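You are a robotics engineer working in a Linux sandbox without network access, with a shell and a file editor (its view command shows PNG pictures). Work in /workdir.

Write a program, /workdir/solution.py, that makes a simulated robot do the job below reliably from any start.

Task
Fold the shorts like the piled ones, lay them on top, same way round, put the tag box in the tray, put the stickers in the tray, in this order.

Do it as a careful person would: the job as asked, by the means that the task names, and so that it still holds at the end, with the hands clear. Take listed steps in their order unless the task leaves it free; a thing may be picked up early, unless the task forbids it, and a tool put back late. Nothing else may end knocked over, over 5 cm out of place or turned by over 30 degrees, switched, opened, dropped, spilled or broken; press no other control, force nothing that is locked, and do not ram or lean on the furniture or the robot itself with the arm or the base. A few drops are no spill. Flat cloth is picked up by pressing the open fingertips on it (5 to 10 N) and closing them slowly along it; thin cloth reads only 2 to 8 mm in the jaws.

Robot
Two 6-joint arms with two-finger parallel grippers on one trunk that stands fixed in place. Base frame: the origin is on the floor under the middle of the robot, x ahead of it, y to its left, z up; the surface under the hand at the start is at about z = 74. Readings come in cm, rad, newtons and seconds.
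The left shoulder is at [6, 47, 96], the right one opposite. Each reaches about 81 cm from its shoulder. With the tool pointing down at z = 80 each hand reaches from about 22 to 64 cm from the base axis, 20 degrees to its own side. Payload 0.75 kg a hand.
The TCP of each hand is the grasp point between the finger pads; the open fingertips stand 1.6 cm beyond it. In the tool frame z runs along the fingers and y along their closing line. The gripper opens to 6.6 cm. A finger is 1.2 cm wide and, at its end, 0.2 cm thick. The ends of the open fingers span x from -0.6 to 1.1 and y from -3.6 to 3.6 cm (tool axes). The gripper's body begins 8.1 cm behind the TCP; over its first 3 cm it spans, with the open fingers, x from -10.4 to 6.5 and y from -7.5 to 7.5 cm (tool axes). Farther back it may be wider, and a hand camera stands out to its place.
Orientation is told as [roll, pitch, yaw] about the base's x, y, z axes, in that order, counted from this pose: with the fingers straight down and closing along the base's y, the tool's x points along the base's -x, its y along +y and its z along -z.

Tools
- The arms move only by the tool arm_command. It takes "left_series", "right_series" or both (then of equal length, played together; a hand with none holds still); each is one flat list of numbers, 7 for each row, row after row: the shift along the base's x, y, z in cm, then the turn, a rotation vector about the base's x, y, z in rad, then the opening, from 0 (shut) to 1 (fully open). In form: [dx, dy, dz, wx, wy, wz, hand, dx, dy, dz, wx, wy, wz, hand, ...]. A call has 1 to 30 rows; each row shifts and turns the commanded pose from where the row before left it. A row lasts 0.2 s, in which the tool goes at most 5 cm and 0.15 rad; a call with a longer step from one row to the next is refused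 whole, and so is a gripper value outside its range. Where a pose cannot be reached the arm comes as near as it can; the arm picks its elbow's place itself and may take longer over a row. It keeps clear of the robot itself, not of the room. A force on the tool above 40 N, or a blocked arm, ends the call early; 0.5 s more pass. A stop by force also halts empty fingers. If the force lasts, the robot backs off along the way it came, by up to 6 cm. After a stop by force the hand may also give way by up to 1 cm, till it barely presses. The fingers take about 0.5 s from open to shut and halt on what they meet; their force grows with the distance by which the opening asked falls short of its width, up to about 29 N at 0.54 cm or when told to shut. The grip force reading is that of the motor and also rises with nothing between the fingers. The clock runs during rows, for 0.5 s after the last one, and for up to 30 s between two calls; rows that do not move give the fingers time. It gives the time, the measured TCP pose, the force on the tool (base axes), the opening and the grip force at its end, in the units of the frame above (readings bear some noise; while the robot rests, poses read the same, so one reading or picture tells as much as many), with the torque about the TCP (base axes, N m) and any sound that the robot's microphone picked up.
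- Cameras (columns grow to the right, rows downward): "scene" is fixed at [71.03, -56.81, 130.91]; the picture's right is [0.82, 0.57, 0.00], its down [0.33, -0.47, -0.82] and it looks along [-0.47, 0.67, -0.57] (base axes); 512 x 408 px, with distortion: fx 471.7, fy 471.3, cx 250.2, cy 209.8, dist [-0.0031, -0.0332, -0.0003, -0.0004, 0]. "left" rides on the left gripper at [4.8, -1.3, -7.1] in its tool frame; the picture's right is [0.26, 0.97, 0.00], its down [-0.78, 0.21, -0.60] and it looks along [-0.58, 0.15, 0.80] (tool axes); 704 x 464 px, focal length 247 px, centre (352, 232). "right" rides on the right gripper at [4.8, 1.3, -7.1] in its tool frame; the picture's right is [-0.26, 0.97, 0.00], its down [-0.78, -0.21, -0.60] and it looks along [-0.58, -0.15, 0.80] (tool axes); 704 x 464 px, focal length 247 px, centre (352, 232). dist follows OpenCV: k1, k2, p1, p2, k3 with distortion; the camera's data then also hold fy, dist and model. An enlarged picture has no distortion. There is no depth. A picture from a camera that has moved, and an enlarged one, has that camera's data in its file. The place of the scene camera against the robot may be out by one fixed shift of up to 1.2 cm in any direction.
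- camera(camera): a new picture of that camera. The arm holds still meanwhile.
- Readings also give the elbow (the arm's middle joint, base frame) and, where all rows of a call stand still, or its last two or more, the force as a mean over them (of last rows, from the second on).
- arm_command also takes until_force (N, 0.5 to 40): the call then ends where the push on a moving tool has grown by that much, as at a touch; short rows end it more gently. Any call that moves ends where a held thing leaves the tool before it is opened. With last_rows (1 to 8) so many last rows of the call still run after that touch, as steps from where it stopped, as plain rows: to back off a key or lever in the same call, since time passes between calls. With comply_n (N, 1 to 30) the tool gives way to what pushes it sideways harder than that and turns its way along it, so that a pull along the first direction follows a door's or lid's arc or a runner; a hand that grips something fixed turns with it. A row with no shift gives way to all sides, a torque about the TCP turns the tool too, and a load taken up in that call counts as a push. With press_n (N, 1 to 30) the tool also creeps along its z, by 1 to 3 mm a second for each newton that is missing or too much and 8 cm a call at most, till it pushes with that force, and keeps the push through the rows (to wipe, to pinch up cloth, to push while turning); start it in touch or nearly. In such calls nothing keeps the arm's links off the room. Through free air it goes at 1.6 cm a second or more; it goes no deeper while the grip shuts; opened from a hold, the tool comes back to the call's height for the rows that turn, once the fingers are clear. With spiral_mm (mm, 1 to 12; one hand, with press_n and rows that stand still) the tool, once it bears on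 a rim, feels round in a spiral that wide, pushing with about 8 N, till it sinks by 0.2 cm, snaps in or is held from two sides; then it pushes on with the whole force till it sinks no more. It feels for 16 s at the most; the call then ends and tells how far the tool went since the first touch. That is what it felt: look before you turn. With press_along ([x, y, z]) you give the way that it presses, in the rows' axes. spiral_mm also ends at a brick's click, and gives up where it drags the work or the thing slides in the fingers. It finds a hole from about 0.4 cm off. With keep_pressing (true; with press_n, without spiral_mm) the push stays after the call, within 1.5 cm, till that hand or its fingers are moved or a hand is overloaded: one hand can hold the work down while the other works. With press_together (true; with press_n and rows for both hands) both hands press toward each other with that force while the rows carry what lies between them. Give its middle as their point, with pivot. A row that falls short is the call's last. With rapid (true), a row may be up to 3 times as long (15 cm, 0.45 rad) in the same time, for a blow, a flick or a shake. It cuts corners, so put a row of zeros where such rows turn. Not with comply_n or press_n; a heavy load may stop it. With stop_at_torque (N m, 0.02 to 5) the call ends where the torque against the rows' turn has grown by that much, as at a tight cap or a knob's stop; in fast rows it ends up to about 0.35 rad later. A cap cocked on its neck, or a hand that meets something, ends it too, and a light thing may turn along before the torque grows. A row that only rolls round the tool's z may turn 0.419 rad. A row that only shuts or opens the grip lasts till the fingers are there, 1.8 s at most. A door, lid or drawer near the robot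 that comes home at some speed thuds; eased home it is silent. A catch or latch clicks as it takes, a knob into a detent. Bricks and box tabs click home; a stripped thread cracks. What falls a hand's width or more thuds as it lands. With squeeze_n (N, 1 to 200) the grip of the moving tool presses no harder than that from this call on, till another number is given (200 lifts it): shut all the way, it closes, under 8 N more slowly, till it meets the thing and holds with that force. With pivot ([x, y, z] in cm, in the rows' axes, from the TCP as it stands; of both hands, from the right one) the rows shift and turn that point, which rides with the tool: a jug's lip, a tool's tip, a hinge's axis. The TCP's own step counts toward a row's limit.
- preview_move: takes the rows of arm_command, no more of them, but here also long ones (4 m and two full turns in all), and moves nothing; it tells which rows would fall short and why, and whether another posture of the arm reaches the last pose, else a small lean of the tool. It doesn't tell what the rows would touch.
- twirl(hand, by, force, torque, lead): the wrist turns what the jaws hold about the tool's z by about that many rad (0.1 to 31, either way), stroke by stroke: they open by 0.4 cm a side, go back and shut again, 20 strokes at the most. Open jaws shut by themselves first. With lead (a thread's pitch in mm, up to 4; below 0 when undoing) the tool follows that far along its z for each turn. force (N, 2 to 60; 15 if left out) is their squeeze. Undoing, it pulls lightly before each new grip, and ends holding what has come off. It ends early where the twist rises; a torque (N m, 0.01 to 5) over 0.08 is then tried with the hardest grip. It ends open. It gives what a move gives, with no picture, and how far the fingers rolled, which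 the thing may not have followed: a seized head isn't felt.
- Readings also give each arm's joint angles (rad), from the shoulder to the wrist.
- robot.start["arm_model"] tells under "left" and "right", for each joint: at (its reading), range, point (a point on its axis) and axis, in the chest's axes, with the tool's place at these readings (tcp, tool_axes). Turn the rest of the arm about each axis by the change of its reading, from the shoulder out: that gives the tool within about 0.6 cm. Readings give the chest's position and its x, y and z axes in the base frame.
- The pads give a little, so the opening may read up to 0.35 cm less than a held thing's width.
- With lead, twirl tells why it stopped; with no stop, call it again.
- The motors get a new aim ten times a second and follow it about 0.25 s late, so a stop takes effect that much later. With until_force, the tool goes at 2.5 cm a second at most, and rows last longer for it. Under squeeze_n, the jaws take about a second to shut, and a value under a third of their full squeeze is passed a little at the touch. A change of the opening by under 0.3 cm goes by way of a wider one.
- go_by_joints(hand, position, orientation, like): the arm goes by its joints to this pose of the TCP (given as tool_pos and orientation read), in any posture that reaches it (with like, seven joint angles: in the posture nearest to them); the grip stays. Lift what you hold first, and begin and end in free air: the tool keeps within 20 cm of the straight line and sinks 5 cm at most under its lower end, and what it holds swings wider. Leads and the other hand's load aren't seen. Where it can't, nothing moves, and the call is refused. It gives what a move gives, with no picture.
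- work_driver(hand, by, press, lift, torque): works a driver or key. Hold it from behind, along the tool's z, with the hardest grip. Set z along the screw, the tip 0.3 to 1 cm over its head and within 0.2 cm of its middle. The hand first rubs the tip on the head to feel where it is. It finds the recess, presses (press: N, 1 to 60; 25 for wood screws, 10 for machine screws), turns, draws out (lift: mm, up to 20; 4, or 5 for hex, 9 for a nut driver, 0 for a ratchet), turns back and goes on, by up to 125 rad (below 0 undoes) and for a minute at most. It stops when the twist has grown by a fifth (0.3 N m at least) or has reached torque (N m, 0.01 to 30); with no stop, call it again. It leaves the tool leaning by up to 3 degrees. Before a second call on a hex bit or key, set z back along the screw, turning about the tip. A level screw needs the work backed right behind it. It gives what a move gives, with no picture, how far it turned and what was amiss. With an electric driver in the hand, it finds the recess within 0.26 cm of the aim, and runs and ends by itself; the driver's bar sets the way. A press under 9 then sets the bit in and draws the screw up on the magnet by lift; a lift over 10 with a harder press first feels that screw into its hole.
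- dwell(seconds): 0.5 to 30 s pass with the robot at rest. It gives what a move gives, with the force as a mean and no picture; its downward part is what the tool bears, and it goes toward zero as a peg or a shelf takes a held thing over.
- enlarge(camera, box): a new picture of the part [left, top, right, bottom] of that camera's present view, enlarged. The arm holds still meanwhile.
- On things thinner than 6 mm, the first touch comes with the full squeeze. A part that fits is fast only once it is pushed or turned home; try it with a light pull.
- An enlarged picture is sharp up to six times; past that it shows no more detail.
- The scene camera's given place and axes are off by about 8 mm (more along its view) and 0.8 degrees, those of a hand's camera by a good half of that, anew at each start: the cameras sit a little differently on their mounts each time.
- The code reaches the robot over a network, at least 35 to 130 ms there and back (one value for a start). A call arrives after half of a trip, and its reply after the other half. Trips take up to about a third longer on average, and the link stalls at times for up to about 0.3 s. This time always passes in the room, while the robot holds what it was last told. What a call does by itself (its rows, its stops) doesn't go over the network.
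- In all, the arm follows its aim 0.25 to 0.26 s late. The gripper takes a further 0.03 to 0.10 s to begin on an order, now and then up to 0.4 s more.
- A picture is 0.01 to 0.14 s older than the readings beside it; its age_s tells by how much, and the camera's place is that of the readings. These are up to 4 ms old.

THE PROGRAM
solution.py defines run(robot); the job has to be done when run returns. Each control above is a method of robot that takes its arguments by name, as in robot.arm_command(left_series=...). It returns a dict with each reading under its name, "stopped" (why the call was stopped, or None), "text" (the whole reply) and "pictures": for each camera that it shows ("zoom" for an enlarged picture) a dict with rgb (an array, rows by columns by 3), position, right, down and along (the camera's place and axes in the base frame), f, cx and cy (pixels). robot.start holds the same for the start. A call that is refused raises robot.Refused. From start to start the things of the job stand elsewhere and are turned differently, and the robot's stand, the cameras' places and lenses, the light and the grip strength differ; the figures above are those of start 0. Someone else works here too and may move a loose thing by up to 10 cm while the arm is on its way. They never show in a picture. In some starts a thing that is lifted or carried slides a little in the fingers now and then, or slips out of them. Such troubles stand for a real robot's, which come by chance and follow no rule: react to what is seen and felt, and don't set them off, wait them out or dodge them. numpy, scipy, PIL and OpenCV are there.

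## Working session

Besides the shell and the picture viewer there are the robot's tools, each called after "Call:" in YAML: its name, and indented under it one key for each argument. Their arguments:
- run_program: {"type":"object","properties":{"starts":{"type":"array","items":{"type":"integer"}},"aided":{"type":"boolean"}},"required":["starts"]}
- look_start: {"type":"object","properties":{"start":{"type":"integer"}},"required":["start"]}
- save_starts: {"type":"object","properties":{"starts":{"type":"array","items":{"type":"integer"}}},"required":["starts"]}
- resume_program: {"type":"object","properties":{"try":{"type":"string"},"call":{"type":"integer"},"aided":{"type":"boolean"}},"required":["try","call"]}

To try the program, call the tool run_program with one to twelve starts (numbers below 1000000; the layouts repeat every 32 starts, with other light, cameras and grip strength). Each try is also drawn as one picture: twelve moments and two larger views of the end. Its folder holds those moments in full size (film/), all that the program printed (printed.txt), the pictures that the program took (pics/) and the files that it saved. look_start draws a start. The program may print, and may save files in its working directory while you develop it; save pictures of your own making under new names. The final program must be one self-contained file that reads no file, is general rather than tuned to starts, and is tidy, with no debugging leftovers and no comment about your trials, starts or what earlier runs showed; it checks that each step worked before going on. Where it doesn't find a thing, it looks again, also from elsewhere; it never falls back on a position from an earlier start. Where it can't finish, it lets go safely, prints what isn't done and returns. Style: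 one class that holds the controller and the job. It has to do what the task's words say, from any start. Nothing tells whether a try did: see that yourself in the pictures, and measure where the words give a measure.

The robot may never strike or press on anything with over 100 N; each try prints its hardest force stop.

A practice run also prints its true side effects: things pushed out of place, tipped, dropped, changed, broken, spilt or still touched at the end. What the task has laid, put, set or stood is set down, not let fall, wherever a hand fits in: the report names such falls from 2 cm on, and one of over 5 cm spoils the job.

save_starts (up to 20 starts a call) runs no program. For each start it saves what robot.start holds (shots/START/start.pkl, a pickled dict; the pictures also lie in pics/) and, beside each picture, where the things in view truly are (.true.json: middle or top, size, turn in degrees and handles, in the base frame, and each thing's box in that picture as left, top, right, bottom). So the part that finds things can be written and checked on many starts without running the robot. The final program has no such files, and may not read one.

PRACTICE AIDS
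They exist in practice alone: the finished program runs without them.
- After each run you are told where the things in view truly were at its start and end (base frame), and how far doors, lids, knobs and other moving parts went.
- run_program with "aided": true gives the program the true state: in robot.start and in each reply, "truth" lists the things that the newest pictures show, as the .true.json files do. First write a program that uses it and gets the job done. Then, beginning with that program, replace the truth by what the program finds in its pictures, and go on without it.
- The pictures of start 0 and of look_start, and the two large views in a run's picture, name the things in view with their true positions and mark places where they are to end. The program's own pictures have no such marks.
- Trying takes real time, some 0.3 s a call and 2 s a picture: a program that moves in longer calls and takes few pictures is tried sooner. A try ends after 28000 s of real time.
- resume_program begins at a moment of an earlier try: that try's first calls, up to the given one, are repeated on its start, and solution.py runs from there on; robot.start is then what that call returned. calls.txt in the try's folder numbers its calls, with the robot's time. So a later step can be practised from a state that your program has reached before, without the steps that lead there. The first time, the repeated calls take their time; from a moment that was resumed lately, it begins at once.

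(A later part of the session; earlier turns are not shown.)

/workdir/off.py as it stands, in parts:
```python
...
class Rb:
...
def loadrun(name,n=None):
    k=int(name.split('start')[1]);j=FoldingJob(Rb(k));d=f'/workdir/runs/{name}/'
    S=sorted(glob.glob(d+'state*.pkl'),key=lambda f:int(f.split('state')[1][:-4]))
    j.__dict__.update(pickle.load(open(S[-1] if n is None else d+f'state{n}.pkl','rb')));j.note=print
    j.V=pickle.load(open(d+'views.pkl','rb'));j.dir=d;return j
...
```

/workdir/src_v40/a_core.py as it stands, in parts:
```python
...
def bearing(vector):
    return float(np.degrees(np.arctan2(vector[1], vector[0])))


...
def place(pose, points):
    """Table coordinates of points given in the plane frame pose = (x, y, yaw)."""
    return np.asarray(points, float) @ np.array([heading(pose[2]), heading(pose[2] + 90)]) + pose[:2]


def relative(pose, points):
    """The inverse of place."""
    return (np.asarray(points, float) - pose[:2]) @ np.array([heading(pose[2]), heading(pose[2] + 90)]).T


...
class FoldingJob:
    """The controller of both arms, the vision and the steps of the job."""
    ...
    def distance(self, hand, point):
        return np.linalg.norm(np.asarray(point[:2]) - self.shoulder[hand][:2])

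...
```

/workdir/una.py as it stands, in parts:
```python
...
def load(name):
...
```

```bash
cd /workdir && cp final_040.py solution.py && cat src/b_vision.py src/c_survey.py && cat dev.py x3.py x4.py mk2.py mk3.py
```

```text
    # ------------------------------------------------------------------ vision

    def snap(self, hand, picture=None):
        """A picture of a hand's camera, with its pixels labelled and its pose's sensitivity."""
        view = dict(picture or self.robot.camera(camera=hand)["pictures"][hand], hand=hand)
        view["sensitivity"] = self.sensitivity(hand, *self.reading(hand), np.array(view["position"]), camera=True)
        view.update(tool=self.reading(hand), open=self.width(hand) > FULL_WIDTH - 0.15)
        view["smooth"] = cv2.GaussianBlur(view["rgb"].astype(np.float32), (0, 0), 0.8)
        red, green, blue = view["smooth"].transpose(2, 0, 1)
        cloth = (red - green > 0.15 * (red + green + 40)) & (green - blue < 0.5 * (red - green))
        bright = green > 0.5 * np.percentile(green, 97)
        yellow = green - blue > 0.18 * (green + blue + 60)
        view["labels"] = np.select([cloth, yellow, bright], [CLOTH, TRAY, BARE], HIDDEN).astype(np.uint8)
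        return view

    def look(self, hand, xy, distance, yaw=0):
        """Two views with the fingers pointing at a place: the open ones show what the shut ones hide."""
        for tilt in self.tilts(hand, xy):
            tip, turn = np.r_[xy, self.table] + tilt.apply(distance * UP), tilt * attitude(yaw)
            if self.reaches(hand, tip, turn):
                break
        else:
            tip, turn = np.r_[xy, self.table + distance], attitude(yaw)
        self.travel(hand, tip, turn, opening=0)
        views = [self.snap(hand)]
        self.hold([hand], 1, opening=1)
        return views + [self.snap(hand)]

    def watch(self, centre):
        """Views that together show a garment around a place."""
        side = 1 if self.outward("right", centre) > 0 else -1
        return self.look("right", centre + [2, -10 * side], 34, 75 * side) + self.look("right", centre + [-12, 2], 40)

    def camera_pose(self, view):
        """The true place of a view's camera and its axes (right, down, along)."""
        error = view["sensitivity"] @ self.errors[view["hand"]]
        axes = Rotation.from_rotvec(error[:3]).apply([view["right"], view["down"], view["along"]])
        return view["position"] + error[3:], axes

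    def project(self, view, points):
        eye, axes = self.camera_pose(view)
        seen = (points - eye) @ axes.T
        return view["f"] * seen[..., :2] / np.maximum(seen[..., 2:], 1e-3) + [view["cx"] - 0.5, view["cy"] - 0.5]

    def unproject(self, view, pixels, height):
        """Where the rays through pixels meet the plane at a height above the table."""
        eye, axes = self.camera_pose(view)
        rays = (np.asarray(pixels) + 0.5 - [view["cx"], view["cy"]]) / view["f"] @ axes[:2] + axes[2]
        return eye + rays * (self.table + height - eye[2]) / np.minimum(rays[..., 2:], -0.05)

    def top_view(self, views, height, kind=CLOTH):
        """The cells at a height that show this kind of surface in some view and another in none."""
        cells = np.stack(np.broadcast_arrays(MAP_X[None], MAP_Y[:, None], self.table + height), -1)
        labels = np.array([cv2.remap(view["labels"], np.clip(self.project(view, cells), -9, 9999).astype(np.float32),
                                     None, cv2.INTER_NEAREST) for view in views])
        mask = (labels == kind).any(0) & np.isin(labels, (kind, HIDDEN)).all(0)
        return cv2.morphologyEx(mask.astype(np.uint8), cv2.MORPH_OPEN, np.ones((3, 3), np.uint8))

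    @staticmethod
    def outlines(mask):
        """Counter-clockwise outlines of the larger patches of a top view, the largest first."""
        contours = cv2.findContours(mask, cv2.RETR_EXTERNAL, cv2.CHAIN_APPROX_NONE)[0]
        found = []
        for contour in sorted(contours, key=cv2.contourArea, reverse=True):
            if cv2.contourArea(contour) * CELL ** 2 > 150:
                line = ndimage.gaussian_filter1d(contour[::-1, 0] * CELL + [MAP_X[0], MAP_Y[0]], 1, axis=0, mode="wrap")
                found.append(line + CELL / 2 * normals(line))
        return found

    def cloth_near(self, views, height, point):
        found = self.outlines(self.top_view(views, height))
        if not found:
            raise RuntimeError("the shorts are not in sight")
        return min(found, key=lambda line: np.linalg.norm(line.mean(0) - point))

    @staticmethod
    def cloth_edges(view):
        """Pixels where cloth borders on the bare table, each with a pixel just outside it."""
        found = [np.zeros((0, 2, 2))]
        bare = (view["labels"] == BARE).astype(np.uint8)
        for contour in cv2.findContours((view["labels"] == CLOTH).astype(np.uint8), cv2.RETR_EXTERNAL,
                                        cv2.CHAIN_APPROX_NONE)[0]:
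            if len(contour) > 150:
                line = ndimage.gaussian_filter1d(contour[::-1, 0].astype(float), 1.2, axis=0, mode="wrap")
                out = normals(line)
                keep = ndimage.map_coordinates(bare, (line + 4 * out).T[::-1], order=0) > 0
                found.append(np.stack([line + 0.5 * out, line + 0.5 * out + out[:, ::-1] * [-1, 1]], 1)[keep])
        return np.concatenate(found)

    def find_mount(self, hand, views):
        """Find how far a camera sits off its given place from where it sees the fingertips' corners."""
        views = [view for view in views if view["hand"] == hand and view["open"]]
        dark = np.all([view["labels"] == HIDDEN for view in views], 0)
        fingers = np.argwhere(ndimage.binary_opening(dark, iterations=2))[:, ::-1]
        view = views[-1]
        tcp, turn = view["tool"]
        tips = tcp + turn.apply([[-0.85, side * FULL_WIDTH / 2, -TIP] for side in (-1, 1)])
        seen = []
        for tip, other in (tips, tips[::-1]):
            pixel = self.project(view, tip)
            inward = bearing(self.project(view, other) - pixel)
            side = bearing(self.project(view, tip - turn.apply([1, 0, 0])) - pixel)
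            near = fingers[np.linalg.norm(fingers - pixel, axis=1) < 45]
            seen.append(farthest(near, heading(side + 45 * np.sign(wrap(inward - side)))) if len(near) else pixel)

        def misses(shift):
            self.errors[hand][-3:] = shift
            return np.r_[(self.project(view, tips) - seen).ravel(), 2 * shift]

        self.errors[hand][-3:] = optimize.least_squares(misses, np.zeros(3)).x

    def calibrate(self, views):
        """Find the arms' errors that make the edges of the flat cloth agree between all views."""
        size = len(ERROR_SPREAD)
        edges = [(view, pixels) for view in views for pixels in [self.cloth_edges(view)] if len(pixels) > 50]
        prior = np.tile(ERROR_SPREAD, 2) ** -2.0
        assumed = np.concatenate([self.errors[hand] for hand in HANDS])
        for gate in np.geomspace(8, 0.4, 24):
            clouds = []
            for view, pixels in edges:
                eye = self.camera_pose(view)[0]
                point, ahead = self.unproject(view, pixels, 0.5).transpose(1, 0, 2)
                along = (ahead - point)[:, :2]
                out = along[:, ::-1] * [1, -1] / np.linalg.norm(along, axis=1, keepdims=True)
                ray = point - eye
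                pull = np.c_[out, -(out * ray[:, :2]).sum(1) / ray[:, 2]]
                slope = np.zeros((len(point), 2 * size))
                first = HANDS.index(view["hand"]) * size
                slope[:, first:first + size] = np.c_[np.cross(ray, pull), pull] @ view["sensitivity"]
                near = np.linalg.norm(ray, axis=1) < -2.2 * ray[:, 2]
                clouds.append((np.c_[point[:, :2], 2 * gate * out][near], out[near], slope[near]))
            misses, slopes = [], []
            for i, (keys, out, slope) in enumerate(clouds):
                tree = cKDTree(keys)
                for other_keys, _, other_slope in clouds[:i]:
                    gap, index = tree.query(other_keys[::2], distance_upper_bound=gate + 0.2)
                    hit, index = np.isfinite(gap), index[np.isfinite(gap)]
                    misses.append(((other_keys[::2][hit] - keys[index])[:, :2] * out[index]).sum(1))
                    slopes.append(other_slope[::2][hit] - slope[index])
            misses, slopes = np.concatenate(misses), np.concatenate(slopes)
            weights = 1 / (misses ** 2 + (gate / 3) ** 2) / 300
            errors = np.concatenate([self.errors[hand] for hand in HANDS])
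            errors -= np.linalg.solve(slopes.T * weights @ slopes + np.diag(prior),
                                      slopes.T @ (weights * misses) + prior * (errors - assumed))
            self.errors = dict(zip(HANDS, errors.reshape(2, -1)))
        for hand in HANDS:
            tcp, turn = self.corrected(hand, *self.aim[hand])
            self.goal[hand] = tcp + TIP * pointing(turn), turn

    @staticmethod
    def register(shape, outline, pose):
        """The plane pose near a first guess that lays a shape's outline on a seen outline."""
        pose, tree, out = np.array(pose, float), cKDTree(shape), normals(shape)
        for scale in np.geomspace(6, 0.7, 20):
            points = relative(pose, outline)
            index = tree.query(points)[1]
            misses = ((points - shape[index]) * out[index]).sum(1)
            slopes = np.c_[out[index], points[:, 0] * out[index, 1] - points[:, 1] * out[index, 0]]
            weights = 1 / np.hypot(misses, scale)
            change = np.linalg.lstsq(slopes * weights[:, None], misses * weights, rcond=None)[0]
            pose = np.r_[place(pose, change[:2]), pose[2] + np.degrees(change[2])]
        return pose, misses

    # ------------------------------------------------------------------ survey

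    def park(self, hand):
        side = 1 if hand == "left" else -1
        self.travel(hand, np.array([32, 40 * side, self.table + 36]), attitude())

    def survey(self):
        """Calibrate both arms on the flat shorts, then measure the shorts and the pile."""
        views = [self.snap(hand, self.robot.start["pictures"][hand]) for hand in HANDS]
        self.park("left")
        for y in (-25, -55, 0):
            views += self.look("right", (30, y), 44)
            found = self.outlines(self.top_view(views[-2:], 0.5))
            if found:
                break
        else:
            raise RuntimeError("no shorts were found")
        corner = np.array([found[0][:, 0].min(), (found[0][:, 1].min() + found[0][:, 1].max()) / 2])
        stations = {"right": ((12, 12, 22, 0), (30, 0, 22, 0), (24, 0, 36, -80), (24, -20, 36, 70), (8, -24, 44, 0)),
                    "left": ((4, 30, 40, 0), (20, 26, 32, -85), (8, 26, 20, -30))}
        seen = {hand: [view for ahead, aside, height, yaw in places
                       for view in self.look(hand, corner + [ahead, aside], height, yaw)]
                for hand, places in stations.items()}
        self.park("left")
        for hand in HANDS:
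            self.find_mount(hand, views + seen[hand])
        self.calibrate(views + seen["right"] + seen["left"])
        self.measure_shorts(self.cloth_near(views[2:] + seen["right"], 0.5, found[0].mean(0)))
        self.measure_pile(seen["right"][-2:])

    def measure_shorts(self, outline):
        """Their frame starts between the hems and runs along the middle seam to the waist."""
        hull = cv2.convexHull(outline.astype(np.float32))
        depth = np.array([cv2.pointPolygonTest(hull, tuple(point), True) for point in outline])
        outline, depth = np.roll(outline, -depth.argmax(), 0), np.roll(depth, -depth.argmax())
        pose = np.r_[outline[0], bearing(outline[0] - outline[depth > 0.3 * depth[0]].mean(0))]
        pose = (pose + self.register((relative(pose, outline) * [1, -1])[::-1], outline, pose)[0]) / 2
        pose[:2] = place(pose, [np.percentile(relative(pose, outline)[:, 0], 8), 0])
        self.lie, self.shape = pose, relative(pose, outline)
        self.first_lie = pose.copy()
        self.length = np.percentile(self.shape[:, 0], 94)
        self.hem_width = np.ptp(self.shape[:, 1]) / 2
        self.waist_width = np.ptp(self.shape[self.shape[:, 0] > self.length - 2, 1]) / 2
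        side = self.shape[:np.argmax((self.shape[:, 1] > 0) & (self.shape[:, 0] > self.length - 3))]
        self.half_shape = np.vstack([side, np.linspace(side[-1], side[0], 100)[1:-1]])

    def measure_pile(self, overview):
        """Its outline by sight, its height by a light touch."""
        middle = place(self.lie, self.shape.mean(0))
        found = [line for line in self.outlines(self.top_view(overview, 2))
                 if np.linalg.norm(line.mean(0) - middle) > 25]
        centre = found[0].mean(0) if found else middle + [0, -1.5 * self.hem_width]
        views = overview + self.watch(centre)
        centre = self.cloth_near(views, 2, centre).mean(0)
        if np.linalg.norm(centre - middle) < 25:
            raise RuntimeError("the pile was not found")
        self.touch_down({"right": self.spot("right", centre, 5, self.outward("right", centre))}, 1, 3)
        self.pile_height = self.pose("right")[0][2] - self.table
        self.let_go(["right"], 1)
        outline = self.cloth_near(views, self.pile_height - 0.5, centre)
        self.pile, self.pile_size = self.boxed(outline)
        self.pile_shape = relative(self.pile, outline)

    @staticmethod
    def boxed(outline):
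        """The pose and size of the rectangle round an outline, squared to its near, left and far sides."""
        yaw = wrap(cv2.minAreaRect(outline.astype(np.float32))[2], 90)
        facing = wrap(np.degrees(np.arctan2(*normals(outline, 6).T[::-1])) - yaw)
        square = (np.abs(wrap(facing, 90)) < 15) & (np.abs(facing + 90) > 45)
        yaw += wrap(facing[square], 90).sum() / (square.sum() + 1)
        own = relative(np.array([0, 0, yaw]), outline)
        return np.r_[place(np.array([0, 0, yaw]), (own.min(0) + own.max(0)) / 2), yaw], np.ptp(own, axis=0)


import pickle,time,traceback
np.set_printoptions(precision=1,suppress=True,linewidth=200)
LOG=open('log.txt','w')
class Rec:
    def __init__(s,r): s.r=r;s.start=r.start;s.Refused=r.Refused;s.n=0;s.truth=r.start.get('truth',[])
    def __getattr__(s,k):
        def f(**kw):
            s.n+=1;o=getattr(s.r,k)(**kw)
            if k=='camera': s.truth=o.get('truth',[])
            return o
        return f
class Dev(FoldingJob):
    def __init__(s,robot,state=None,n0=0):
        super().__init__(Rec(robot));s.V=[];s.robot.n=n0
        if state: s.__dict__.update(pickle.loads(bytes.fromhex(state)))
    def note(s,*a): print(f'[{s.robot.n}]',*[round(float(x),2) if isinstance(x,float) else x for x in a],file=LOG,flush=True)
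    def mark(s,name):
        s.note('=====',name,s.reply['time_s'])
        pickle.dump({k:v for k,v in s.__dict__.items() if k not in('robot','reply','V')},open(f'state{s.robot.n}.pkl','wb'))
    def play(s,tracks,**kw):
        r=super().play(tracks,**kw);q=s.reply
        extra=[l for l in q['text'].split('\n') if not l.startswith(('left_','right_','chest','time_s','right joints','left joints'))]
        for h in tracks: s.note('  .',h[0],'tip',s.pose(h)[0],'goal',s.goal[h][0],'F',q[h+'_contact_force'],'w',q[h+'_gripper_width'],kw.get('press_n',''),q['stopped'] or '',*extra)
        if not r: s.note('STOP',q['stopped'],*extra)
        return r
    def snap(s,h,picture=None):
        v=super().snap(h,picture);s.V.append({k:x for k,x in v.items() if k not in('rgb','smooth','labels')});s.V[-1].update(n=s.robot.n,truth=s.robot.truth)
        cv2.imwrite(f'v{s.robot.n:03d}_{h}.png',v['rgb'][...,::-1]);pickle.dump(s.V,open('views.pkl','wb'))
        for t in s.robot.truth:
            if 'own_corners' in t:
                m=(t['own_corners'],t['neck'],t['top_z'])
                if m!=getattr(s,'lastT',None): s.note('T',*m)
                s.lastT=m
        return v
    def calibrate(s,views):
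        super().calibrate(views);s.note('cal',[np.degrees(e[:6]) for e in s.errors.values()])
    def steps(s,*names):
        try:
            for n in names: (getattr(s,n)() if isinstance(n,str) else getattr(s,n[0])(*n[1:]));s.mark(n)
        except Exception: s.note(traceback.format_exc());s.mark('fail')
    def peek(s,*cams):
        for c in cams or('scene',):
            v=s.robot.camera(camera=c)['pictures'][c]
            if c=='left':
                q=np.array([v['right'],v['down'],v['along']])@(np.r_[s.pile[:2]+[8,10],77]-v['position']);u=v['f']*q[:2]/q[2]+[v['cx'],v['cy']]
                z=s.robot.enlarge(camera=c,box=[int(x) for x in(u[0]-110,u[1]-70,u[0]+110,u[1]+70)])['pictures']['zoom']['rgb'];cv2.imwrite(f'z{s.robot.n:03d}.png',z[::-1,::-1,::-1])
        for t in s.robot.truth:
            if 'own_corners' in t: s.note('T',t['own_corners'],t['neck'],t['top_z'])
    def zoom(s,point,half=20,c='left'):
        v=s.robot.camera(camera=c)['pictures'][c];v=dict(v,hand=c,sensitivity=s.sensitivity(c,*s.reading(c),np.array(v['position']),camera=True))
        u=s.project(v,np.array(point,float));r=half*v['f']/((point-v['position'])@v['along'])
        z=s.robot.enlarge(camera=c,box=[int(x) for x in np.clip((u[0]-r,u[1]-r*.66,u[0]+r,u[1]+r*.66),0,(703,463,703,463))])['pictures']['zoom']['rgb'];cv2.imwrite(f'z{s.robot.n:03d}.png',z[::-1,::-1,::-1])
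        for t in s.robot.truth:
            if 'own_corners' in t: s.note('T',t['own_corners'],t['neck'],t['top_z'])
    def own(s,c='right'):
        z=s.robot.camera(camera=c)['pictures'][c]['rgb'];cv2.imwrite(f'z{s.robot.n:03d}.png',z[::-1,::-1,::-1])
    def find_mount(s,h,views):
        r=super().find_mount(h,views);s.note('mount',h,s.errors[h][12:].round(2).tolist(),r);return r
    def show(s):
        s.park('right');s.travel('left',np.array([33,max(s.pile[1]+66,-14),112.]),attitude(-88,50),0);s.zoom(np.r_[s.pile[:2],77],24);s.park('left')
    def draw_onto_pile(s): s.lay_on_pile()
    def draw_packet(s,seat):
        p=s.fold_point(seat,1.9)[:2];s.note('draw',relative(s.lie,p),*s.level_pose('right',np.r_[p,75.2],s.lie[2]-90));return super().draw_packet(seat)
def after(name,f):
    def g(s,*a,**k):
        r=getattr(FoldingJob,name)(s,*a,**k);s.note(*f(s,r,a));return r
    setattr(Dev,name,g)
after('measure_pile',lambda s,r,a:("shorts",s.lie,s.length,s.hem_width,s.waist_width,"pile",s.pile,s.pile_size,s.pile_height))
after('bring_waist_near',lambda s,r,a:("near",s.lie))
after('find_right_half',lambda s,r,a:("half",s.lie))
after('find_half',lambda s,r,a:("folded half",s.lie,r))
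after('measure_packet',lambda s,r,a:("packet",s.lie,np.ptp(s.packet_shape,axis=0)))
after('find_pile',lambda s,r,a:("pile again",s.pile))
after('shift_packet',lambda s,r,a:("shift",np.array(a),"got",relative(s.pile,s.lie[:2])-a,s.lie[2]-s.pile[2]))
after('overhang',lambda s,r,a:("stack",r.ravel()))
after('find_tray',lambda s,r,a:("tray",s.tray,s.tray_size))
after('spot_thing',lambda s,r,a:("spot",a[1],a[3],*r))
def run(robot):
    j=Dev(robot);j.P=dict()
    j.steps('survey','fold_waist','fold_leg','tuck_legs','bring_behind_pile','draw_onto_pile','show')
def run(robot):
    j,k=resumed(robot);j.P=dict()
    j.steps(('spread_packet',1.6),('spread_packet',-1.6))
# mk2.py experiment.py [try call]
import sys,pickle,glob
K={tuple(pickle.load(open(f,'rb'))['pictures']['scene']['position'].round(2).tolist()):int(f.split('/')[1]) for f in glob.glob('shots/*/start.pkl')}
s=''.join(open(f).read() for f in sorted(glob.glob('src/[a-y]_*.py')))+open('dev.py').read()
s+=f"KEYS={K}\ndef which(robot):\n    p=robot.start['pictures']['scene']['position']\n    return KEYS[min(KEYS,key=lambda k:np.linalg.norm(p-k))]\n"
s+=f"STATE={(open(f'runs/{sys.argv[2]}/state{sys.argv[3]}.pkl','rb').read().hex(),int(sys.argv[3])) if len(sys.argv)>2 else ()}\n"
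s+=open(sys.argv[1]).read()
compile(s,'solution.py','exec');open('solution.py','w').write(s)

import re
used=set(re.findall(r'self\.(\w+)',s));have=set(re.findall(r'def (\w+)',s))|{n for l in s.split('\n') if ' = ' in l for n in re.findall(r'self\.(\w+)',l.split(' = ')[0])}
print('undefined:',used-have-{'P'})
# mk3.py experiment.py RUN step : states of all starts of RUN after step, keyed by the right tool's reading
import sys,pickle,glob,re
s=''.join(open(f).read() for f in sorted(glob.glob('src/[a-y]_*.py')))+open('dev.py').read()
S={}
for d in sorted(glob.glob(f'runs/{sys.argv[2]}_*')):
    m=re.search(r'\[(\d+)\] ===== '+sys.argv[3]+r' (\S+)',open(d+'/log.txt').read())
    if m: S[float(m[2])]=(int(d.split('start')[1]),open(f'{d}/state{m[1]}.pkl','rb').read().hex(),int(m[1]));print(d[5:],m[1],end='; ')
s+=f"STATES={S}\ndef resumed(robot):\n    k,*st=STATES[min(STATES,key=lambda t:abs(t-robot.start['time_s']))]\n    return Dev(robot,*st),k\n"
s+=open(sys.argv[1]).read()
compile(s,'solution.py','exec');open('solution.py','w').write(s)
used=set(re.findall(r'self\.(\w+)',s));have=set(re.findall(r'def (\w+)',s))|{n for l in s.split('\n') if ' = ' in l for n in re.findall(r'self\.(\w+)',l.split(' = ')[0])}
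print('undefined:',used-have-{'P'},len(s))
```

```bash
cd /workdir && cat una.py ends.py ust.py rep.py dstat.py lastv.py tile.py; ls runs | tail -40
```

```text
from off import *
import os
from ends import ENDS
np.set_printoptions(precision=1)
PILES=pickle.load(open('piles.pkl','rb'))
def load(name):
    k=int(name.split('start')[1]);j=FoldingJob(Rb(k));V=[];base={h:j.reading(h) for h in HANDS};j.reply=dict(j.reply);n=0
    for f in sorted(glob.glob(f'runs/{name}/pics/*.png')):
        h=f[:-4].split('_')[-1]
        if h not in HANDS: continue
        v={a:np.array(b) if isinstance(b,list) else b for a,b in json.load(open(f[:-4]+'.json')).items()};v['rgb']=cv2.imread(f)[...,::-1].copy()
        p=j.robot.start['pictures'][h];t,R=base[h];A=lambda q:np.array([q['right'],q['down'],q['along']]).T;D=Rotation.from_matrix(A(v)@A(p).T)
        j.reply.update({h+'_tool_pos':v['position']+D.apply(t-p['position']),h+'_orientation':(D*R).as_euler('xyz'),h+'_gripper_width':6.6*(len(V)<2 or len(V)%2)})
        V.append(dict(j.snap(h,v),file=f))
    for h in HANDS: j.find_mount(h,V[:20])
    j.calibrate(V[:20]);R=[v for v in V[20:] if v['hand']=='right'];j.W=[R[i:i+4] for i in range(0,len(R),4)];j.V=V
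    P=PILES[k%32][0];j.true=np.r_[P['centre'][:2],P['yaw']+90];j.pile_height=3.3
    o=j.cloth_near(V[12:14]+j.W[0],2.8,j.true[:2]);j.pile,j.pile_size=j.boxed(o);j.pile_shape=relative(j.pile,o)
    return j
def one(name):
    j=load(name);W=j.W[-1];im,px=ortho(j,[W[i] for i in(2,3,0,1)],j.true,(42,46),4,10,name)
    cv2.polylines(im,[px(place(j.true,np.array([[1,1],[1,-1],[-1,-1],[-1,1]])*[13.9,15.85]))],True,(0,255,0),1)
    cv2.polylines(im,[px(place(j.pile,j.pile_shape))],True,(255,255,0),1)
    own=relative(j.pile,j.cloth_near(W,4.3,j.pile[:2]));o=[name,'seen overhang far/left/near/right',np.r_[own.max(0),-own.min(0)]-np.tile(j.pile_size/2,2)]
    if name in ENDS:
        E=np.array(ENDS[name].split(),float).reshape(-1,2);c=relative(j.true,E);o+=['true far/left/right',np.r_[c.max(0),-c[:,1].min()]-[13.9,15.85,15.85]]
    print(*o,flush=True);return im
if __name__=='__main__':
    import multiprocessing as mp
    N=[d[5:] for r in sys.argv[1:] for d in sorted(glob.glob(f'runs/{r}*'))]
    tile([one(n) for n in N],'view/t.png',min(len(N),4 if len(N)>10 else 5),440 if len(N)>10 else 380)
# hem0, hem1, waist0, waist1, neck (x y), copied from the replies
ENDS={
'040_start101':"46.7 -86.1 49.0 -89.0 57.3 -78.3 54.0 -77.7 57.1 -59.2",
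'040_start102':"47.0 -93.5 47.3 -94.7 54.3 -82.6 52.6 -81.5 53.2 -63.2",
'040_start103':"49.0 -87.7 50.9 -88.3 57.7 -75.8 54.0 -75.2 54.5 -56.8",
'040_start104':"41.8 -98.1 42.8 -96.0 49.5 -85.3 47.9 -88.0 48.5 -69.4",
'040_start105':"52.1 -81.1 51.5 -83.2 57.5 -72.1 55.1 -72.4 58.3 -53.9",
'040_start106':"49.1 -96.7 49.6 -97.8 56.6 -85.9 54.0 -87.1 54.8 -68.8",
'040_start107':"40.4 -88.6 42.1 -92.0 51.7 -80.8 50.0 -79.2 53.1 -61.3",
'040_start108':"47.6 -95.3 49.5 -96.6 54.6 -84.9 52.6 -85.6 53.0 -66.6",
'040_start109':"43.6 -93.8 45.3 -94.9 52.4 -84.1 50.3 -82.8 52.2 -64.8",
'040_start110':"51.5 -100.4 53.4 -100.4 58.9 -87.1 56.2 -87.8 53.9 -69.7",
'040_start111':"48.3 -101.5 49.1 -102.8 56.0 -91.1 54.1 -91.5 55.6 -72.7",
'040_start113':"55.0 -95.9 56.4 -95.9 61.1 -86.2 58.3 -88.1 59.3 -69.2",
}
from una import *
rows=[]
for n in sys.argv[1:]:
    j=load(n);row=[]
    for W in j.W[4:]:
        found=j.outlines(j.top_view(W,1.3));eye=j.camera_pose(W[2])[0]
        o=min(found,key=lambda l:np.linalg.norm(l.mean(0)-eye[:2]-[17,-2]));c=(o.min(0)+o.max(0))/2
        if np.linalg.norm(c-j.true[:2])<6 and W is not j.W[-1]: continue
        t=''
        if np.ptp(o,axis=0).max()<36:
            p=j.register(j.pile_shape,o,j.boxed(o)[0])[0];t=str(np.ptp(relative(p,o),axis=0))
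        im,px=ortho(j,[W[i] for i in(2,3,0,1)],c,(52,42),4 if W is j.W[-1] else 1.3,6,n[9:]+t);row.append(im)
        if t and W is not j.W[-1]: cv2.polylines(im,[px(place(p,j.pile_shape))],True,(255,255,0),1)
    rows.append(row)
c=max(map(len,rows));tile([r[i] if i<len(r) else r[0]*0 for r in rows for i in range(c)],'view/t.png',c,252)
# rep.py RUN : truth measures per stage
from off import *
import re
np.set_printoptions(precision=1)
f=lambda a:re.sub(r' +',' ',str(np.array(a))).replace('[ ','[')
for d in sorted(glob.glob(f'runs/{sys.argv[1]}_*')):
    j=loadrun(d[5:]);L=open(d+'/log.txt').read();M={m[1]:int(m[0]) for m in re.findall(r'\[(\d+)\] ===== (\S+)',L)}
    T=lambda n:[shortsT(v) for v in j.V if v['n']<=M[n] and shortsT(v)][-1]
    o=[d[9:],str(j.P).replace("'",'').replace(' ','')]
    if 'fold_leg' in M:
        t=T('fold_leg');C=np.array(t['own_corners']);fr=np.r_[0,0,bearing(C[2]-C[1])-13.9];c=relative(fr,C[:,:2])
        o+=['A',f([*(c[0]-c[1]),C[0,2]-74]),'B',f([*(c[3]-c[2]),C[3,2]-74]),'top',f(t['top_z']-74)[:3]]
    if 'tuck_legs' in M:
        p=re.findall(r'packet \[.*\] (\[.*\])',L);o+=['pk',p[0]]
    if 'draw_onto_pile' in M:
        t=T('draw_onto_pile');P=max([q for v in j.V for q in v['truth'] if q['name'].startswith('folded')],key=lambda q:q['centre'][2]);fr=np.r_[P['centre'][:2],P['yaw']+90]
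        c=relative(fr,np.array(t['own_corners']+[t['neck']]+t['corners'])[:,:2])
        o+=['\n    hem',f(c[0]),f(c[1]),'waist',f(c[2]),f(c[3]),'neck',f(c[4]),'fold',f(farthest(c,heading(135))),f(farthest(c,heading(-135))),'OUT far/left/near/right',f(np.r_[c.max(0),-c.min(0)]-np.array([13.9,15.85]*2)),'h',round(t['top_z']-77.2,1),t['lies_open']]
    print(*o)
    for l in L.split('\n'):
        if 'STOP' in l or 'Error' in l or 'Refused' in l: print('    !',l[:150])
# dstat.py BASE RUN... : rigid fit of the drawn packet against its wanted seat
from off import *
import re
np.set_printoptions(precision=1)
def marks(d): return {m[1]:int(m[0]) for m in re.findall(r'\[(\d+)\] ===== (\S+)',open(d+'/log.txt').read())}
def pts(d,step,fr):
    t=[shortsT(v) for v in pickle.load(open(d+'/views.pkl','rb')) if v['n']<=marks(d)[step] and shortsT(v)][-1]
    c=relative(fr,np.array(t['own_corners']+[t['neck']]+t['corners'])[:,:2])
    return np.array([c[1],c[2],c[4],farthest(c,heading(135)),farthest(c,heading(-135))])
for d in sorted(sum([glob.glob(f'runs/{r}*') for r in sys.argv[2:]],[])):
    if 'draw_onto_pile' not in marks(d): continue
    b0=d if 'bring_behind_pile' in marks(d) else 'runs/'+sys.argv[1]+d[8:]
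    j=loadrun(b0[5:],marks(b0)['bring_behind_pile']);L=open(d+'/log.txt').read()
    a=pts(b0,'bring_behind_pile',j.lie);b=pts(d,'draw_onto_pile',j.pile);A=a-a.mean(0);B=b-b.mean(0)
    yaw=np.degrees(np.arctan2((A[:,0]*B[:,1]-A[:,1]*B[:,0]).sum(),(A*B).sum()))
    print(d[5:],re.findall(r'draw (\[.*)',L),'shift',(b-a).mean(0),'yaw',round(yaw,1),'size',np.ptp(a,axis=0),'->',np.ptp(b,axis=0))
# ortho of the last watch with the pile's first true box
from off import *
ims=[]
for d in sorted(glob.glob(f'runs/{sys.argv[1]}_*')):
    if '= draw_onto' not in open(d+'/log.txt').read(): continue
    j=loadrun(d[5:]);P=max([q for v in j.V for q in v['truth'] if q['name'].startswith('folded')][:2],key=lambda q:q['centre'][2])
    R=[v for v in j.V if v['hand']=='right'];T=shortsT(R[-1])
    im,px=ortho(j,[R[i] for i in(-2,-1,-4,-3)],P['centre'],(42,46),4,10,d[5:]);ims.append(im)
    cv2.polylines(im,[px(place(np.r_[P['centre'][:2],P['yaw']+90],np.array([[1,1],[1,-1],[-1,-1],[-1,1]])*[13.9,15.85]))],True,(0,255,0),1)
    for p,col in zip(px(T['own_corners']+[T['neck']]),[(0,255,0),(255,0,0),(255,0,0),(0,255,0),(0,255,255)]): cv2.circle(im,tuple(p),3,col,-1)
tile(ims,'view/t.png',min(len(ims),5),380)
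import sys,cv2,numpy as np,os
def tile(files,out,cols=3,w=620):
    ims=[]
    for f in files:
        im=cv2.imread(f) if isinstance(f,str) else f
        if isinstance(f,str) and ("_left" in f or "_right" in f): im=im[::-1,::-1].copy()
        im=cv2.resize(im,(w,int(im.shape[0]*w/im.shape[1])),interpolation=cv2.INTER_AREA)
        if isinstance(f,str): cv2.putText(im,'/'.join(f.split('/')[1:2]+f.split('/')[-1:]),(4,14),0,0.45,(0,255,255),1)
        ims.append(im)
    h=max(i.shape[0] for i in ims)
    ims=[np.pad(i,((0,h-i.shape[0]),(0,0),(0,0))) for i in ims]
    while len(ims)%cols: ims.append(ims[0]*0)
    cv2.imwrite(out,np.vstack([np.hstack(ims[i:i+cols]) for i in range(0,len(ims),cols)]))
if __name__=='__main__':
    tile(sys.argv[3:],'view/t.png',int(sys.argv[1]),int(sys.argv[2]))
037_start78
037_start83
037_start87
037_start90
037_start92
038_start64
038_start66
038_start67
038_start70
038_start71
038_start76
038_start83
038_start85
038_start89
038_start94
039_start34
039_start53
039_start58
039_start65
039_start68
039_start69
039_start75
039_start79
039_start81
039_start86
039_start89
039_start91
040_start101
040_start102
040_start103
040_start104
040_start105
040_start106
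040_start107
040_start108
040_start109
040_start110
040_start111
040_start113
041_start79
```

```bash
cd /workdir && python3 una.py 040 && cat off.py
```

```text
040_start101 seen overhang far/left/near/right [ 0.5 -0.2  0.6  0.1] true far/left/right [ 0.6 -1.  -0.5]
040_start102 seen overhang far/left/near/right [-0.3  0.2  1.   1. ] true far/left/right [-0.8 -0.1 -0.2]
040_start103 seen overhang far/left/near/right [1.4 0.4 0.2 0.3] true far/left/right [ 1.4  0.1 -0.6]
040_start104 seen overhang far/left/near/right [ 1.  -0.4  0.1  1.2] true far/left/right [ 0.2 -3.3 -0.2]
040_start105 seen overhang far/left/near/right [ 0.2 -0.5  0.3  0.3] true far/left/right [-1.1 -1.5 -0.6]
040_start106 seen overhang far/left/near/right [ 0.3 -0.4  0.5  0.7] true far/left/right [ 0.  -2.5 -0.8]
040_start107 seen overhang far/left/near/right [ 0.8 -0.3  1.1  3.1] true far/left/right [ 0.4 -2.9  2.1]
040_start108 seen overhang far/left/near/right [ 0.2 -0.3  1.7  0.3] true far/left/right [-1.  -1.1 -1. ]
040_start109 seen overhang far/left/near/right [ 0.3 -0.2  0.6  1.2] true far/left/right [-0.  -1.3 -0.4]
040_start110 seen overhang far/left/near/right [ 1.8  0.6  0.1 -0. ] true far/left/right [ 2.2  0.1 -1.5]
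040_start111 seen overhang far/left/near/right [-0.3 -0.1  0.6  0.4] true far/left/right [-0.4 -0.6 -0.8]
040_start113 seen overhang far/left/near/right [-0.5 -0.1  1.  -1. ] true far/left/right [-0.7 -2.1 -3.1]
import pickle,glob,cv2,numpy as np,json,sys
np.set_printoptions(precision=2,suppress=True,linewidth=170)
exec(''.join(open(f).read() for f in sorted(glob.glob('/workdir/src/[a-y]_*.py'))))
class Rb:
    def __init__(s,k): s.start=pickle.load(open(f'/workdir/shots/{k%32}/start.pkl','rb'))
from tile import tile
def loadrun(name,n=None):
    k=int(name.split('start')[1]);j=FoldingJob(Rb(k));d=f'/workdir/runs/{name}/'
    S=sorted(glob.glob(d+'state*.pkl'),key=lambda f:int(f.split('state')[1][:-4]))
    j.__dict__.update(pickle.load(open(S[-1] if n is None else d+f'state{n}.pkl','rb')));j.note=print
    j.V=pickle.load(open(d+'views.pkl','rb'));j.dir=d;return j
def getview(j,v):
    s=v['sensitivity'];w=j.snap(v['hand'],dict(v,rgb=cv2.imread(j.dir+f"v{v['n']:03d}_{v['hand']}.png")[...,::-1].copy()));w['sensitivity']=s
    if 'tool' in v: w['tool']=v['tool'];w['open']=v['open']
    else:
        p=j.robot.start['pictures'][v['hand']];t,R=j.reading(v['hand']);A=lambda q:np.array([q['right'],q['down'],q['along']]).T;D=Rotation.from_matrix(A(v)@A(p).T)
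        w['tool']=(v['position']+D.apply(t-p['position']),D*R);w['open']=(w['labels'][330:400,340:364]!=0).mean()>.3 or w['smooth'][240:300,345:360].max(2).mean()>80
    return w
def ortho(j,views,c,size=(60,60),h=1,s=7,label=''):
    X,Y=np.meshgrid(c[0]+size[0]/2-np.arange(int(size[0]*s))/s,c[1]+size[1]/2-np.arange(int(size[1]*s))/s,indexing='ij')
    out=np.zeros(X.shape+(3,),np.uint8);done=np.zeros(X.shape,bool)
    for v in views:
        v=getview(j,v) if 'rgb' not in v else v;uv=np.clip(j.project(v,np.stack([X,Y,X*0+74+h],-1)),-9,9999).astype(np.float32)
        im=cv2.remap(v['rgb'],uv,None,cv2.INTER_CUBIC);ok=cv2.remap(cv2.erode(cv2.morphologyEx((v['labels']>0).astype(np.uint8),cv2.MORPH_CLOSE,np.ones((9,9))),np.ones((7,7))),uv,None,cv2.INTER_NEAREST)>0
        out[ok&~done]=im[ok&~done];done|=ok
    out=out[...,::-1].copy();cv2.putText(out,label,(3,14),0,0.5,(0,255,255),1)
    return out,lambda P:np.int32(np.c_[(c[1]+size[1]/2-np.array(P)[:,1])*s,(c[0]+size[0]/2-np.array(P)[:,0])*s])
def shortsT(v): return ([t for t in v['truth'] if 'own_corners' in t] or [None])[0]
```

View /workdir/view/t.png

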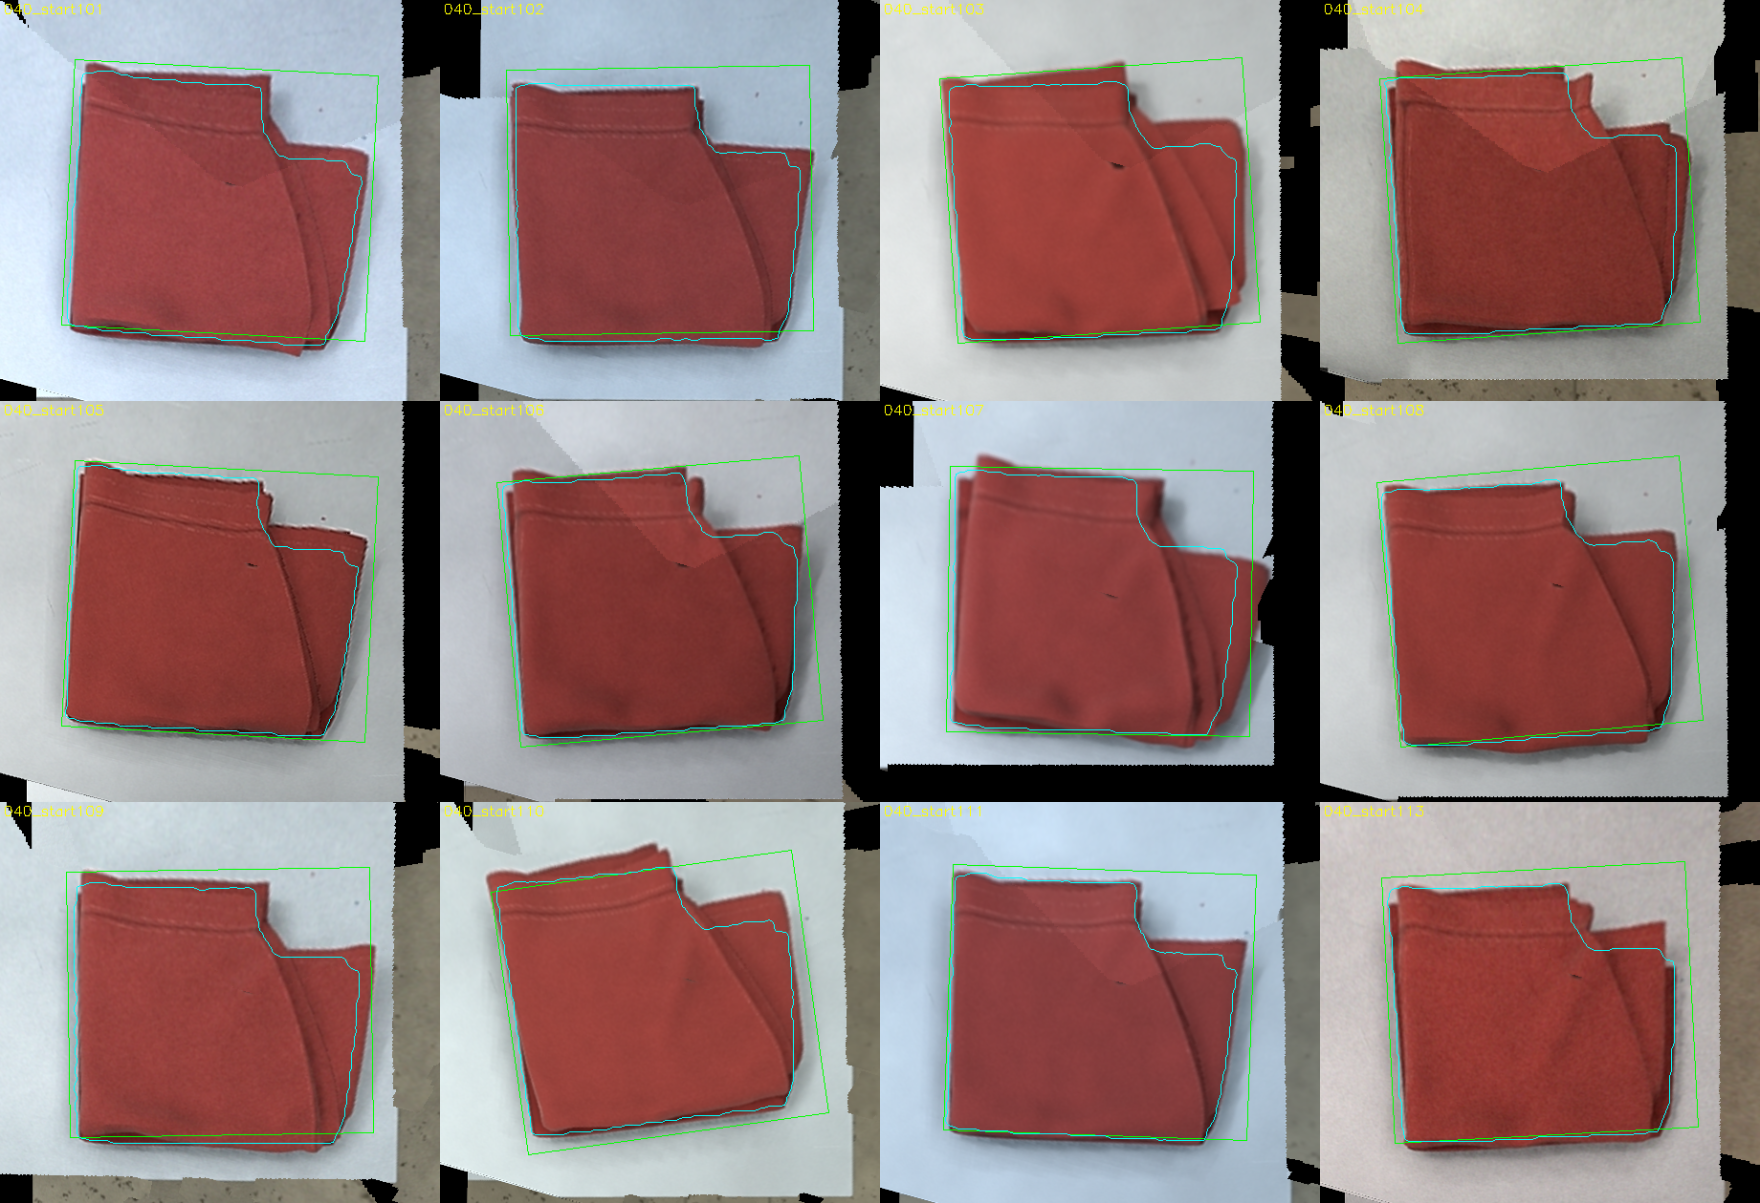

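View /workdir/start0/pics/000_scene.png

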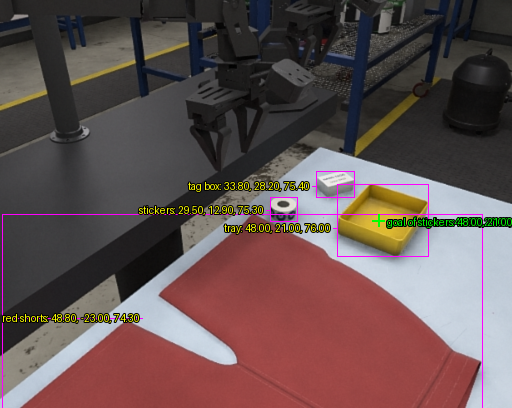

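```bash
cd /workdir && cat > room.py <<'E'
from off import *
np.set_printoptions(precision=1)
j0=loadrun('039_start79',165);S=j0.packet_shape;print(S.min(0),S.max(0),j0.lie,j0.first_lie,j0.length,j0.hem_width,j0.upper_arm,j0.forearm,j0.wrist_length)
for k in range(32):
    T={}
    for f in glob.glob(f'shots/{k}/pics/*.true.json')+glob.glob(f'shots/{k}/*.true.json'):
        d=json.load(open(f))
        for t in (d if isinstance(d,list) else d.get('things',d)): T[t['name']]=t
    sh=[t for t in T.values() if 'own_corners' in t][0];C=np.array(sh['own_corners'])[:,:2];o=(C[0]+C[1])/2;yaw=bearing((C[2]+C[3])/2-o);fr=np.r_[o,yaw]
    j=FoldingJob(Rb(k));out=[]
    for ty in(0,10,20):
        P=place(np.r_[0,0,ty],S);t=np.r_[o[0]-2-P[:,0].min(),o[1]+31.7-P[:,1].max(),ty]
        out.append(j.distance('left',place(t,S.max(0)-[4.2,3.5])))
    print(k,fr,np.array(out),{n[:4]:relative(fr,np.array(t.get('centre',t.get('middle',t.get('top'))))[:2]) for n,t in T.items() if n in('tray','stickers','tag box')})
E
python3 room.py | sed 's/array//g'
```

```text
[-14.1 -14.7] [14.4 15.1] [ 38.6 -24.3  -9.4] [ 24.7 -38.1  -0.3] 47.41634498974207 31.61658265012305 30.585215382599483 30.003221493699645 19.971942819866072
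0 [ 25.  -23.   -0.2] [58.8 59.  58.8] {'tag ': ([ 8.6, 51.2]), 'stic': ([ 4.4, 35.9]), 'tray': ([22.9, 44.1])}
1 [ 30.  -28.   -0.2] [65.9 66.  65.9] {'tag ': ([ 1.5, 42.6]), 'stic': ([10.8, 39.5]), 'tray': ([22.9, 44.1])}
2 [ 30.  -18.   -0.2] [59.2 59.3 59. ] {'tag ': ([ 7.3, 58.2]), 'stic': ([ 4.7, 42.2]), 'tray': ([22.9, 44.1])}
3 [ 25.  -23.   -0.2] [58.8 59.  58.8] {'tag ': ([ 1.9, 46.7]), 'stic': ([ 1.6, 39. ]), 'tray': ([22.9, 44.1])}
4 [ 25.  -23.   -0.2] [58.8 59.  58.8] {'tag ': ([10.6, 53. ]), 'stic': ([ 8. , 43.3]), 'tray': ([22.9, 44.1])}
5 [ 25.  -23.   -0.2] [58.8 59.  58.8] {'tag ': ([ 3.5, 38.2]), 'stic': ([ 8.6, 50.6]), 'tray': ([22.9, 44.1])}
6 [ 25.  -28.   -0.2] [62.4 62.6 62.5] {'tag ': ([ 2.9, 45.7]), 'stic': ([ 2.1, 36.2]), 'tray': ([22.9, 44.1])}
7 [ 25.  -23.   -0.2] [58.8 59.  58.8] {'tag ': ([ 6.9, 58.7]), 'stic': ([ 9.8, 41.6]), 'tray': ([22.9, 44.1])}
8 [ 20.  -33.   -0.2] [63.3 63.5 63.5] {'tag ': ([ 7.8, 56.1]), 'stic': ([ 4.2, 42.8]), 'tray': ([22.9, 44.1])}
9 [ 25.  -18.   -0.2] [55.4 55.5 55.3] {'tag ': ([10.5, 36.3]), 'stic': ([ 0.5, 37.9]), 'tray': ([22.9, 44.1])}
10 [ 25.  -33.   -0.2] [66.3 66.5 66.4] {'tag ': ([14.4, 56.3]), 'stic': ([10. , 38.8]), 'tray': ([22.9, 44.1])}
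11 [ 25.  -23.   -0.2] [58.8 59.  58.8] {'tag ': ([10.6, 58.1]), 'stic': ([ 7. , 45.2]), 'tray': ([22.9, 44.1])}
12 [ 25.  -33.   -0.2] [66.3 66.5 66.4] {'tag ': ([11.9, 59.2]), 'stic': ([ 5.7, 41. ]), 'tray': ([22.9, 44.1])}
13 [ 25.  -28.   -0.2] [62.5 62.7 62.5] {'tag ': ([ 0.1, 36.7]), 'stic': ([ 9.8, 41.4]), 'tray': ([22.9, 44.1])}
14 [ 25.  -38.   -0.2] [70.3 70.5 70.5] {'tag ': ([ 7.8, 59.7]), 'stic': ([ 9.5, 37.1]), 'tray': ([22.9, 44.1])}
15 [ 25.  -38.   -0.2] [70.3 70.5 70.5] {'tag ': ([ 8.6, 47.7]), 'stic': ([ 6.9, 36.5]), 'tray': ([22.9, 44.1])}
16 [ 20.  -33.   -0.2] [63.3 63.5 63.5] {'tag ': ([18. , 57.7]), 'stic': ([ 3.5, 49.9]), 'tray': ([22.9, 44.1])}
17 [ 25.  -33.   -0.2] [66.3 66.5 66.4] {'tag ': ([ 7.3, 50. ]), 'stic': ([10.3, 37.8]), 'tray': ([22.9, 44.1])}
18 [ 25.  -28.   -0.2] [62.5 62.7 62.5] {'tag ': ([ 9.4, 36. ]), 'stic': ([19.5, 59.5]), 'tray': ([22.9, 44.1])}
19 [ 30.  -28.   -0.2] [65.9 66.  65.9] {'tag ': ([11.5, 58. ]), 'stic': ([ 9.1, 42.9]), 'tray': ([22.9, 44.1])}
20 [ 25.  -23.   -0.2] [58.8 59.  58.8] {'tag ': ([ 7.7, 58. ]), 'stic': ([ 9.9, 38.1]), 'tray': ([22.9, 44.1])}
21 [ 25.  -18.   -0.2] [55.4 55.5 55.3] {'tag ': ([ 3.4, 57.3]), 'stic': ([ 1.3, 43.8]), 'tray': ([22.9, 44.1])}
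22 [ 20.  -33.   -0.2] [63.3 63.6 63.5] {'tag ': ([ 7.4, 51.5]), 'stic': ([ 8.8, 37.6]), 'tray': ([22.9, 44.1])}
23 [ 30.  -18.   -0.2] [59.2 59.3 59. ] {'tag ': ([ 7.4, 55.5]), 'stic': ([ 5.2, 42.2]), 'tray': ([22.9, 44.1])}
24 [ 25.  -33.   -0.2] [66.3 66.5 66.4] {'tag ': ([14.8, 60.9]), 'stic': ([ 9. , 34.9]), 'tray': ([22.9, 44.1])}
25 [ 30.  -28.   -0.2] [65.9 66.1 65.9] {'tag ': ([ 8.4, 52.1]), 'stic': ([ 8.5, 39.6]), 'tray': ([22.9, 44.1])}
26 [ 25.  -38.   -0.2] [70.3 70.5 70.5] {'tag ': ([ 9.2, 50.5]), 'stic': ([ 7.4, 40. ]), 'tray': ([22.9, 44.1])}
27 [ 30.  -23.   -0.2] [62.4 62.5 62.3] {'tag ': ([ 6.7, 51.3]), 'stic': ([ 3. , 38.6]), 'tray': ([22.9, 44.1])}
28 [ 20.  -18.   -0.2] [51.7 51.9 51.7] {'tag ': ([ 3.7, 36. ]), 'stic': ([ 7.4, 58.4]), 'tray': ([22.9, 44.1])}
29 [ 30.  -28.   -0.2] [65.9 66.  65.9] {'tag ': ([11.2, 60. ]), 'stic': ([ 8.6, 41. ]), 'tray': ([22.9, 44.1])}
30 [ 25.  -38.   -0.2] [70.3 70.5 70.5] {'tag ': ([16.5, 59.9]), 'stic': ([ 9.6, 38.8]), 'tray': ([22.9, 44.1])}
31 [ 25.  -28.   -0.2] [62.5 62.7 62.5] {'tag ': ([ 7.5, 51.2]), 'stic': ([ 8.2, 41.8]), 'tray': ([22.9, 44.1])}
```

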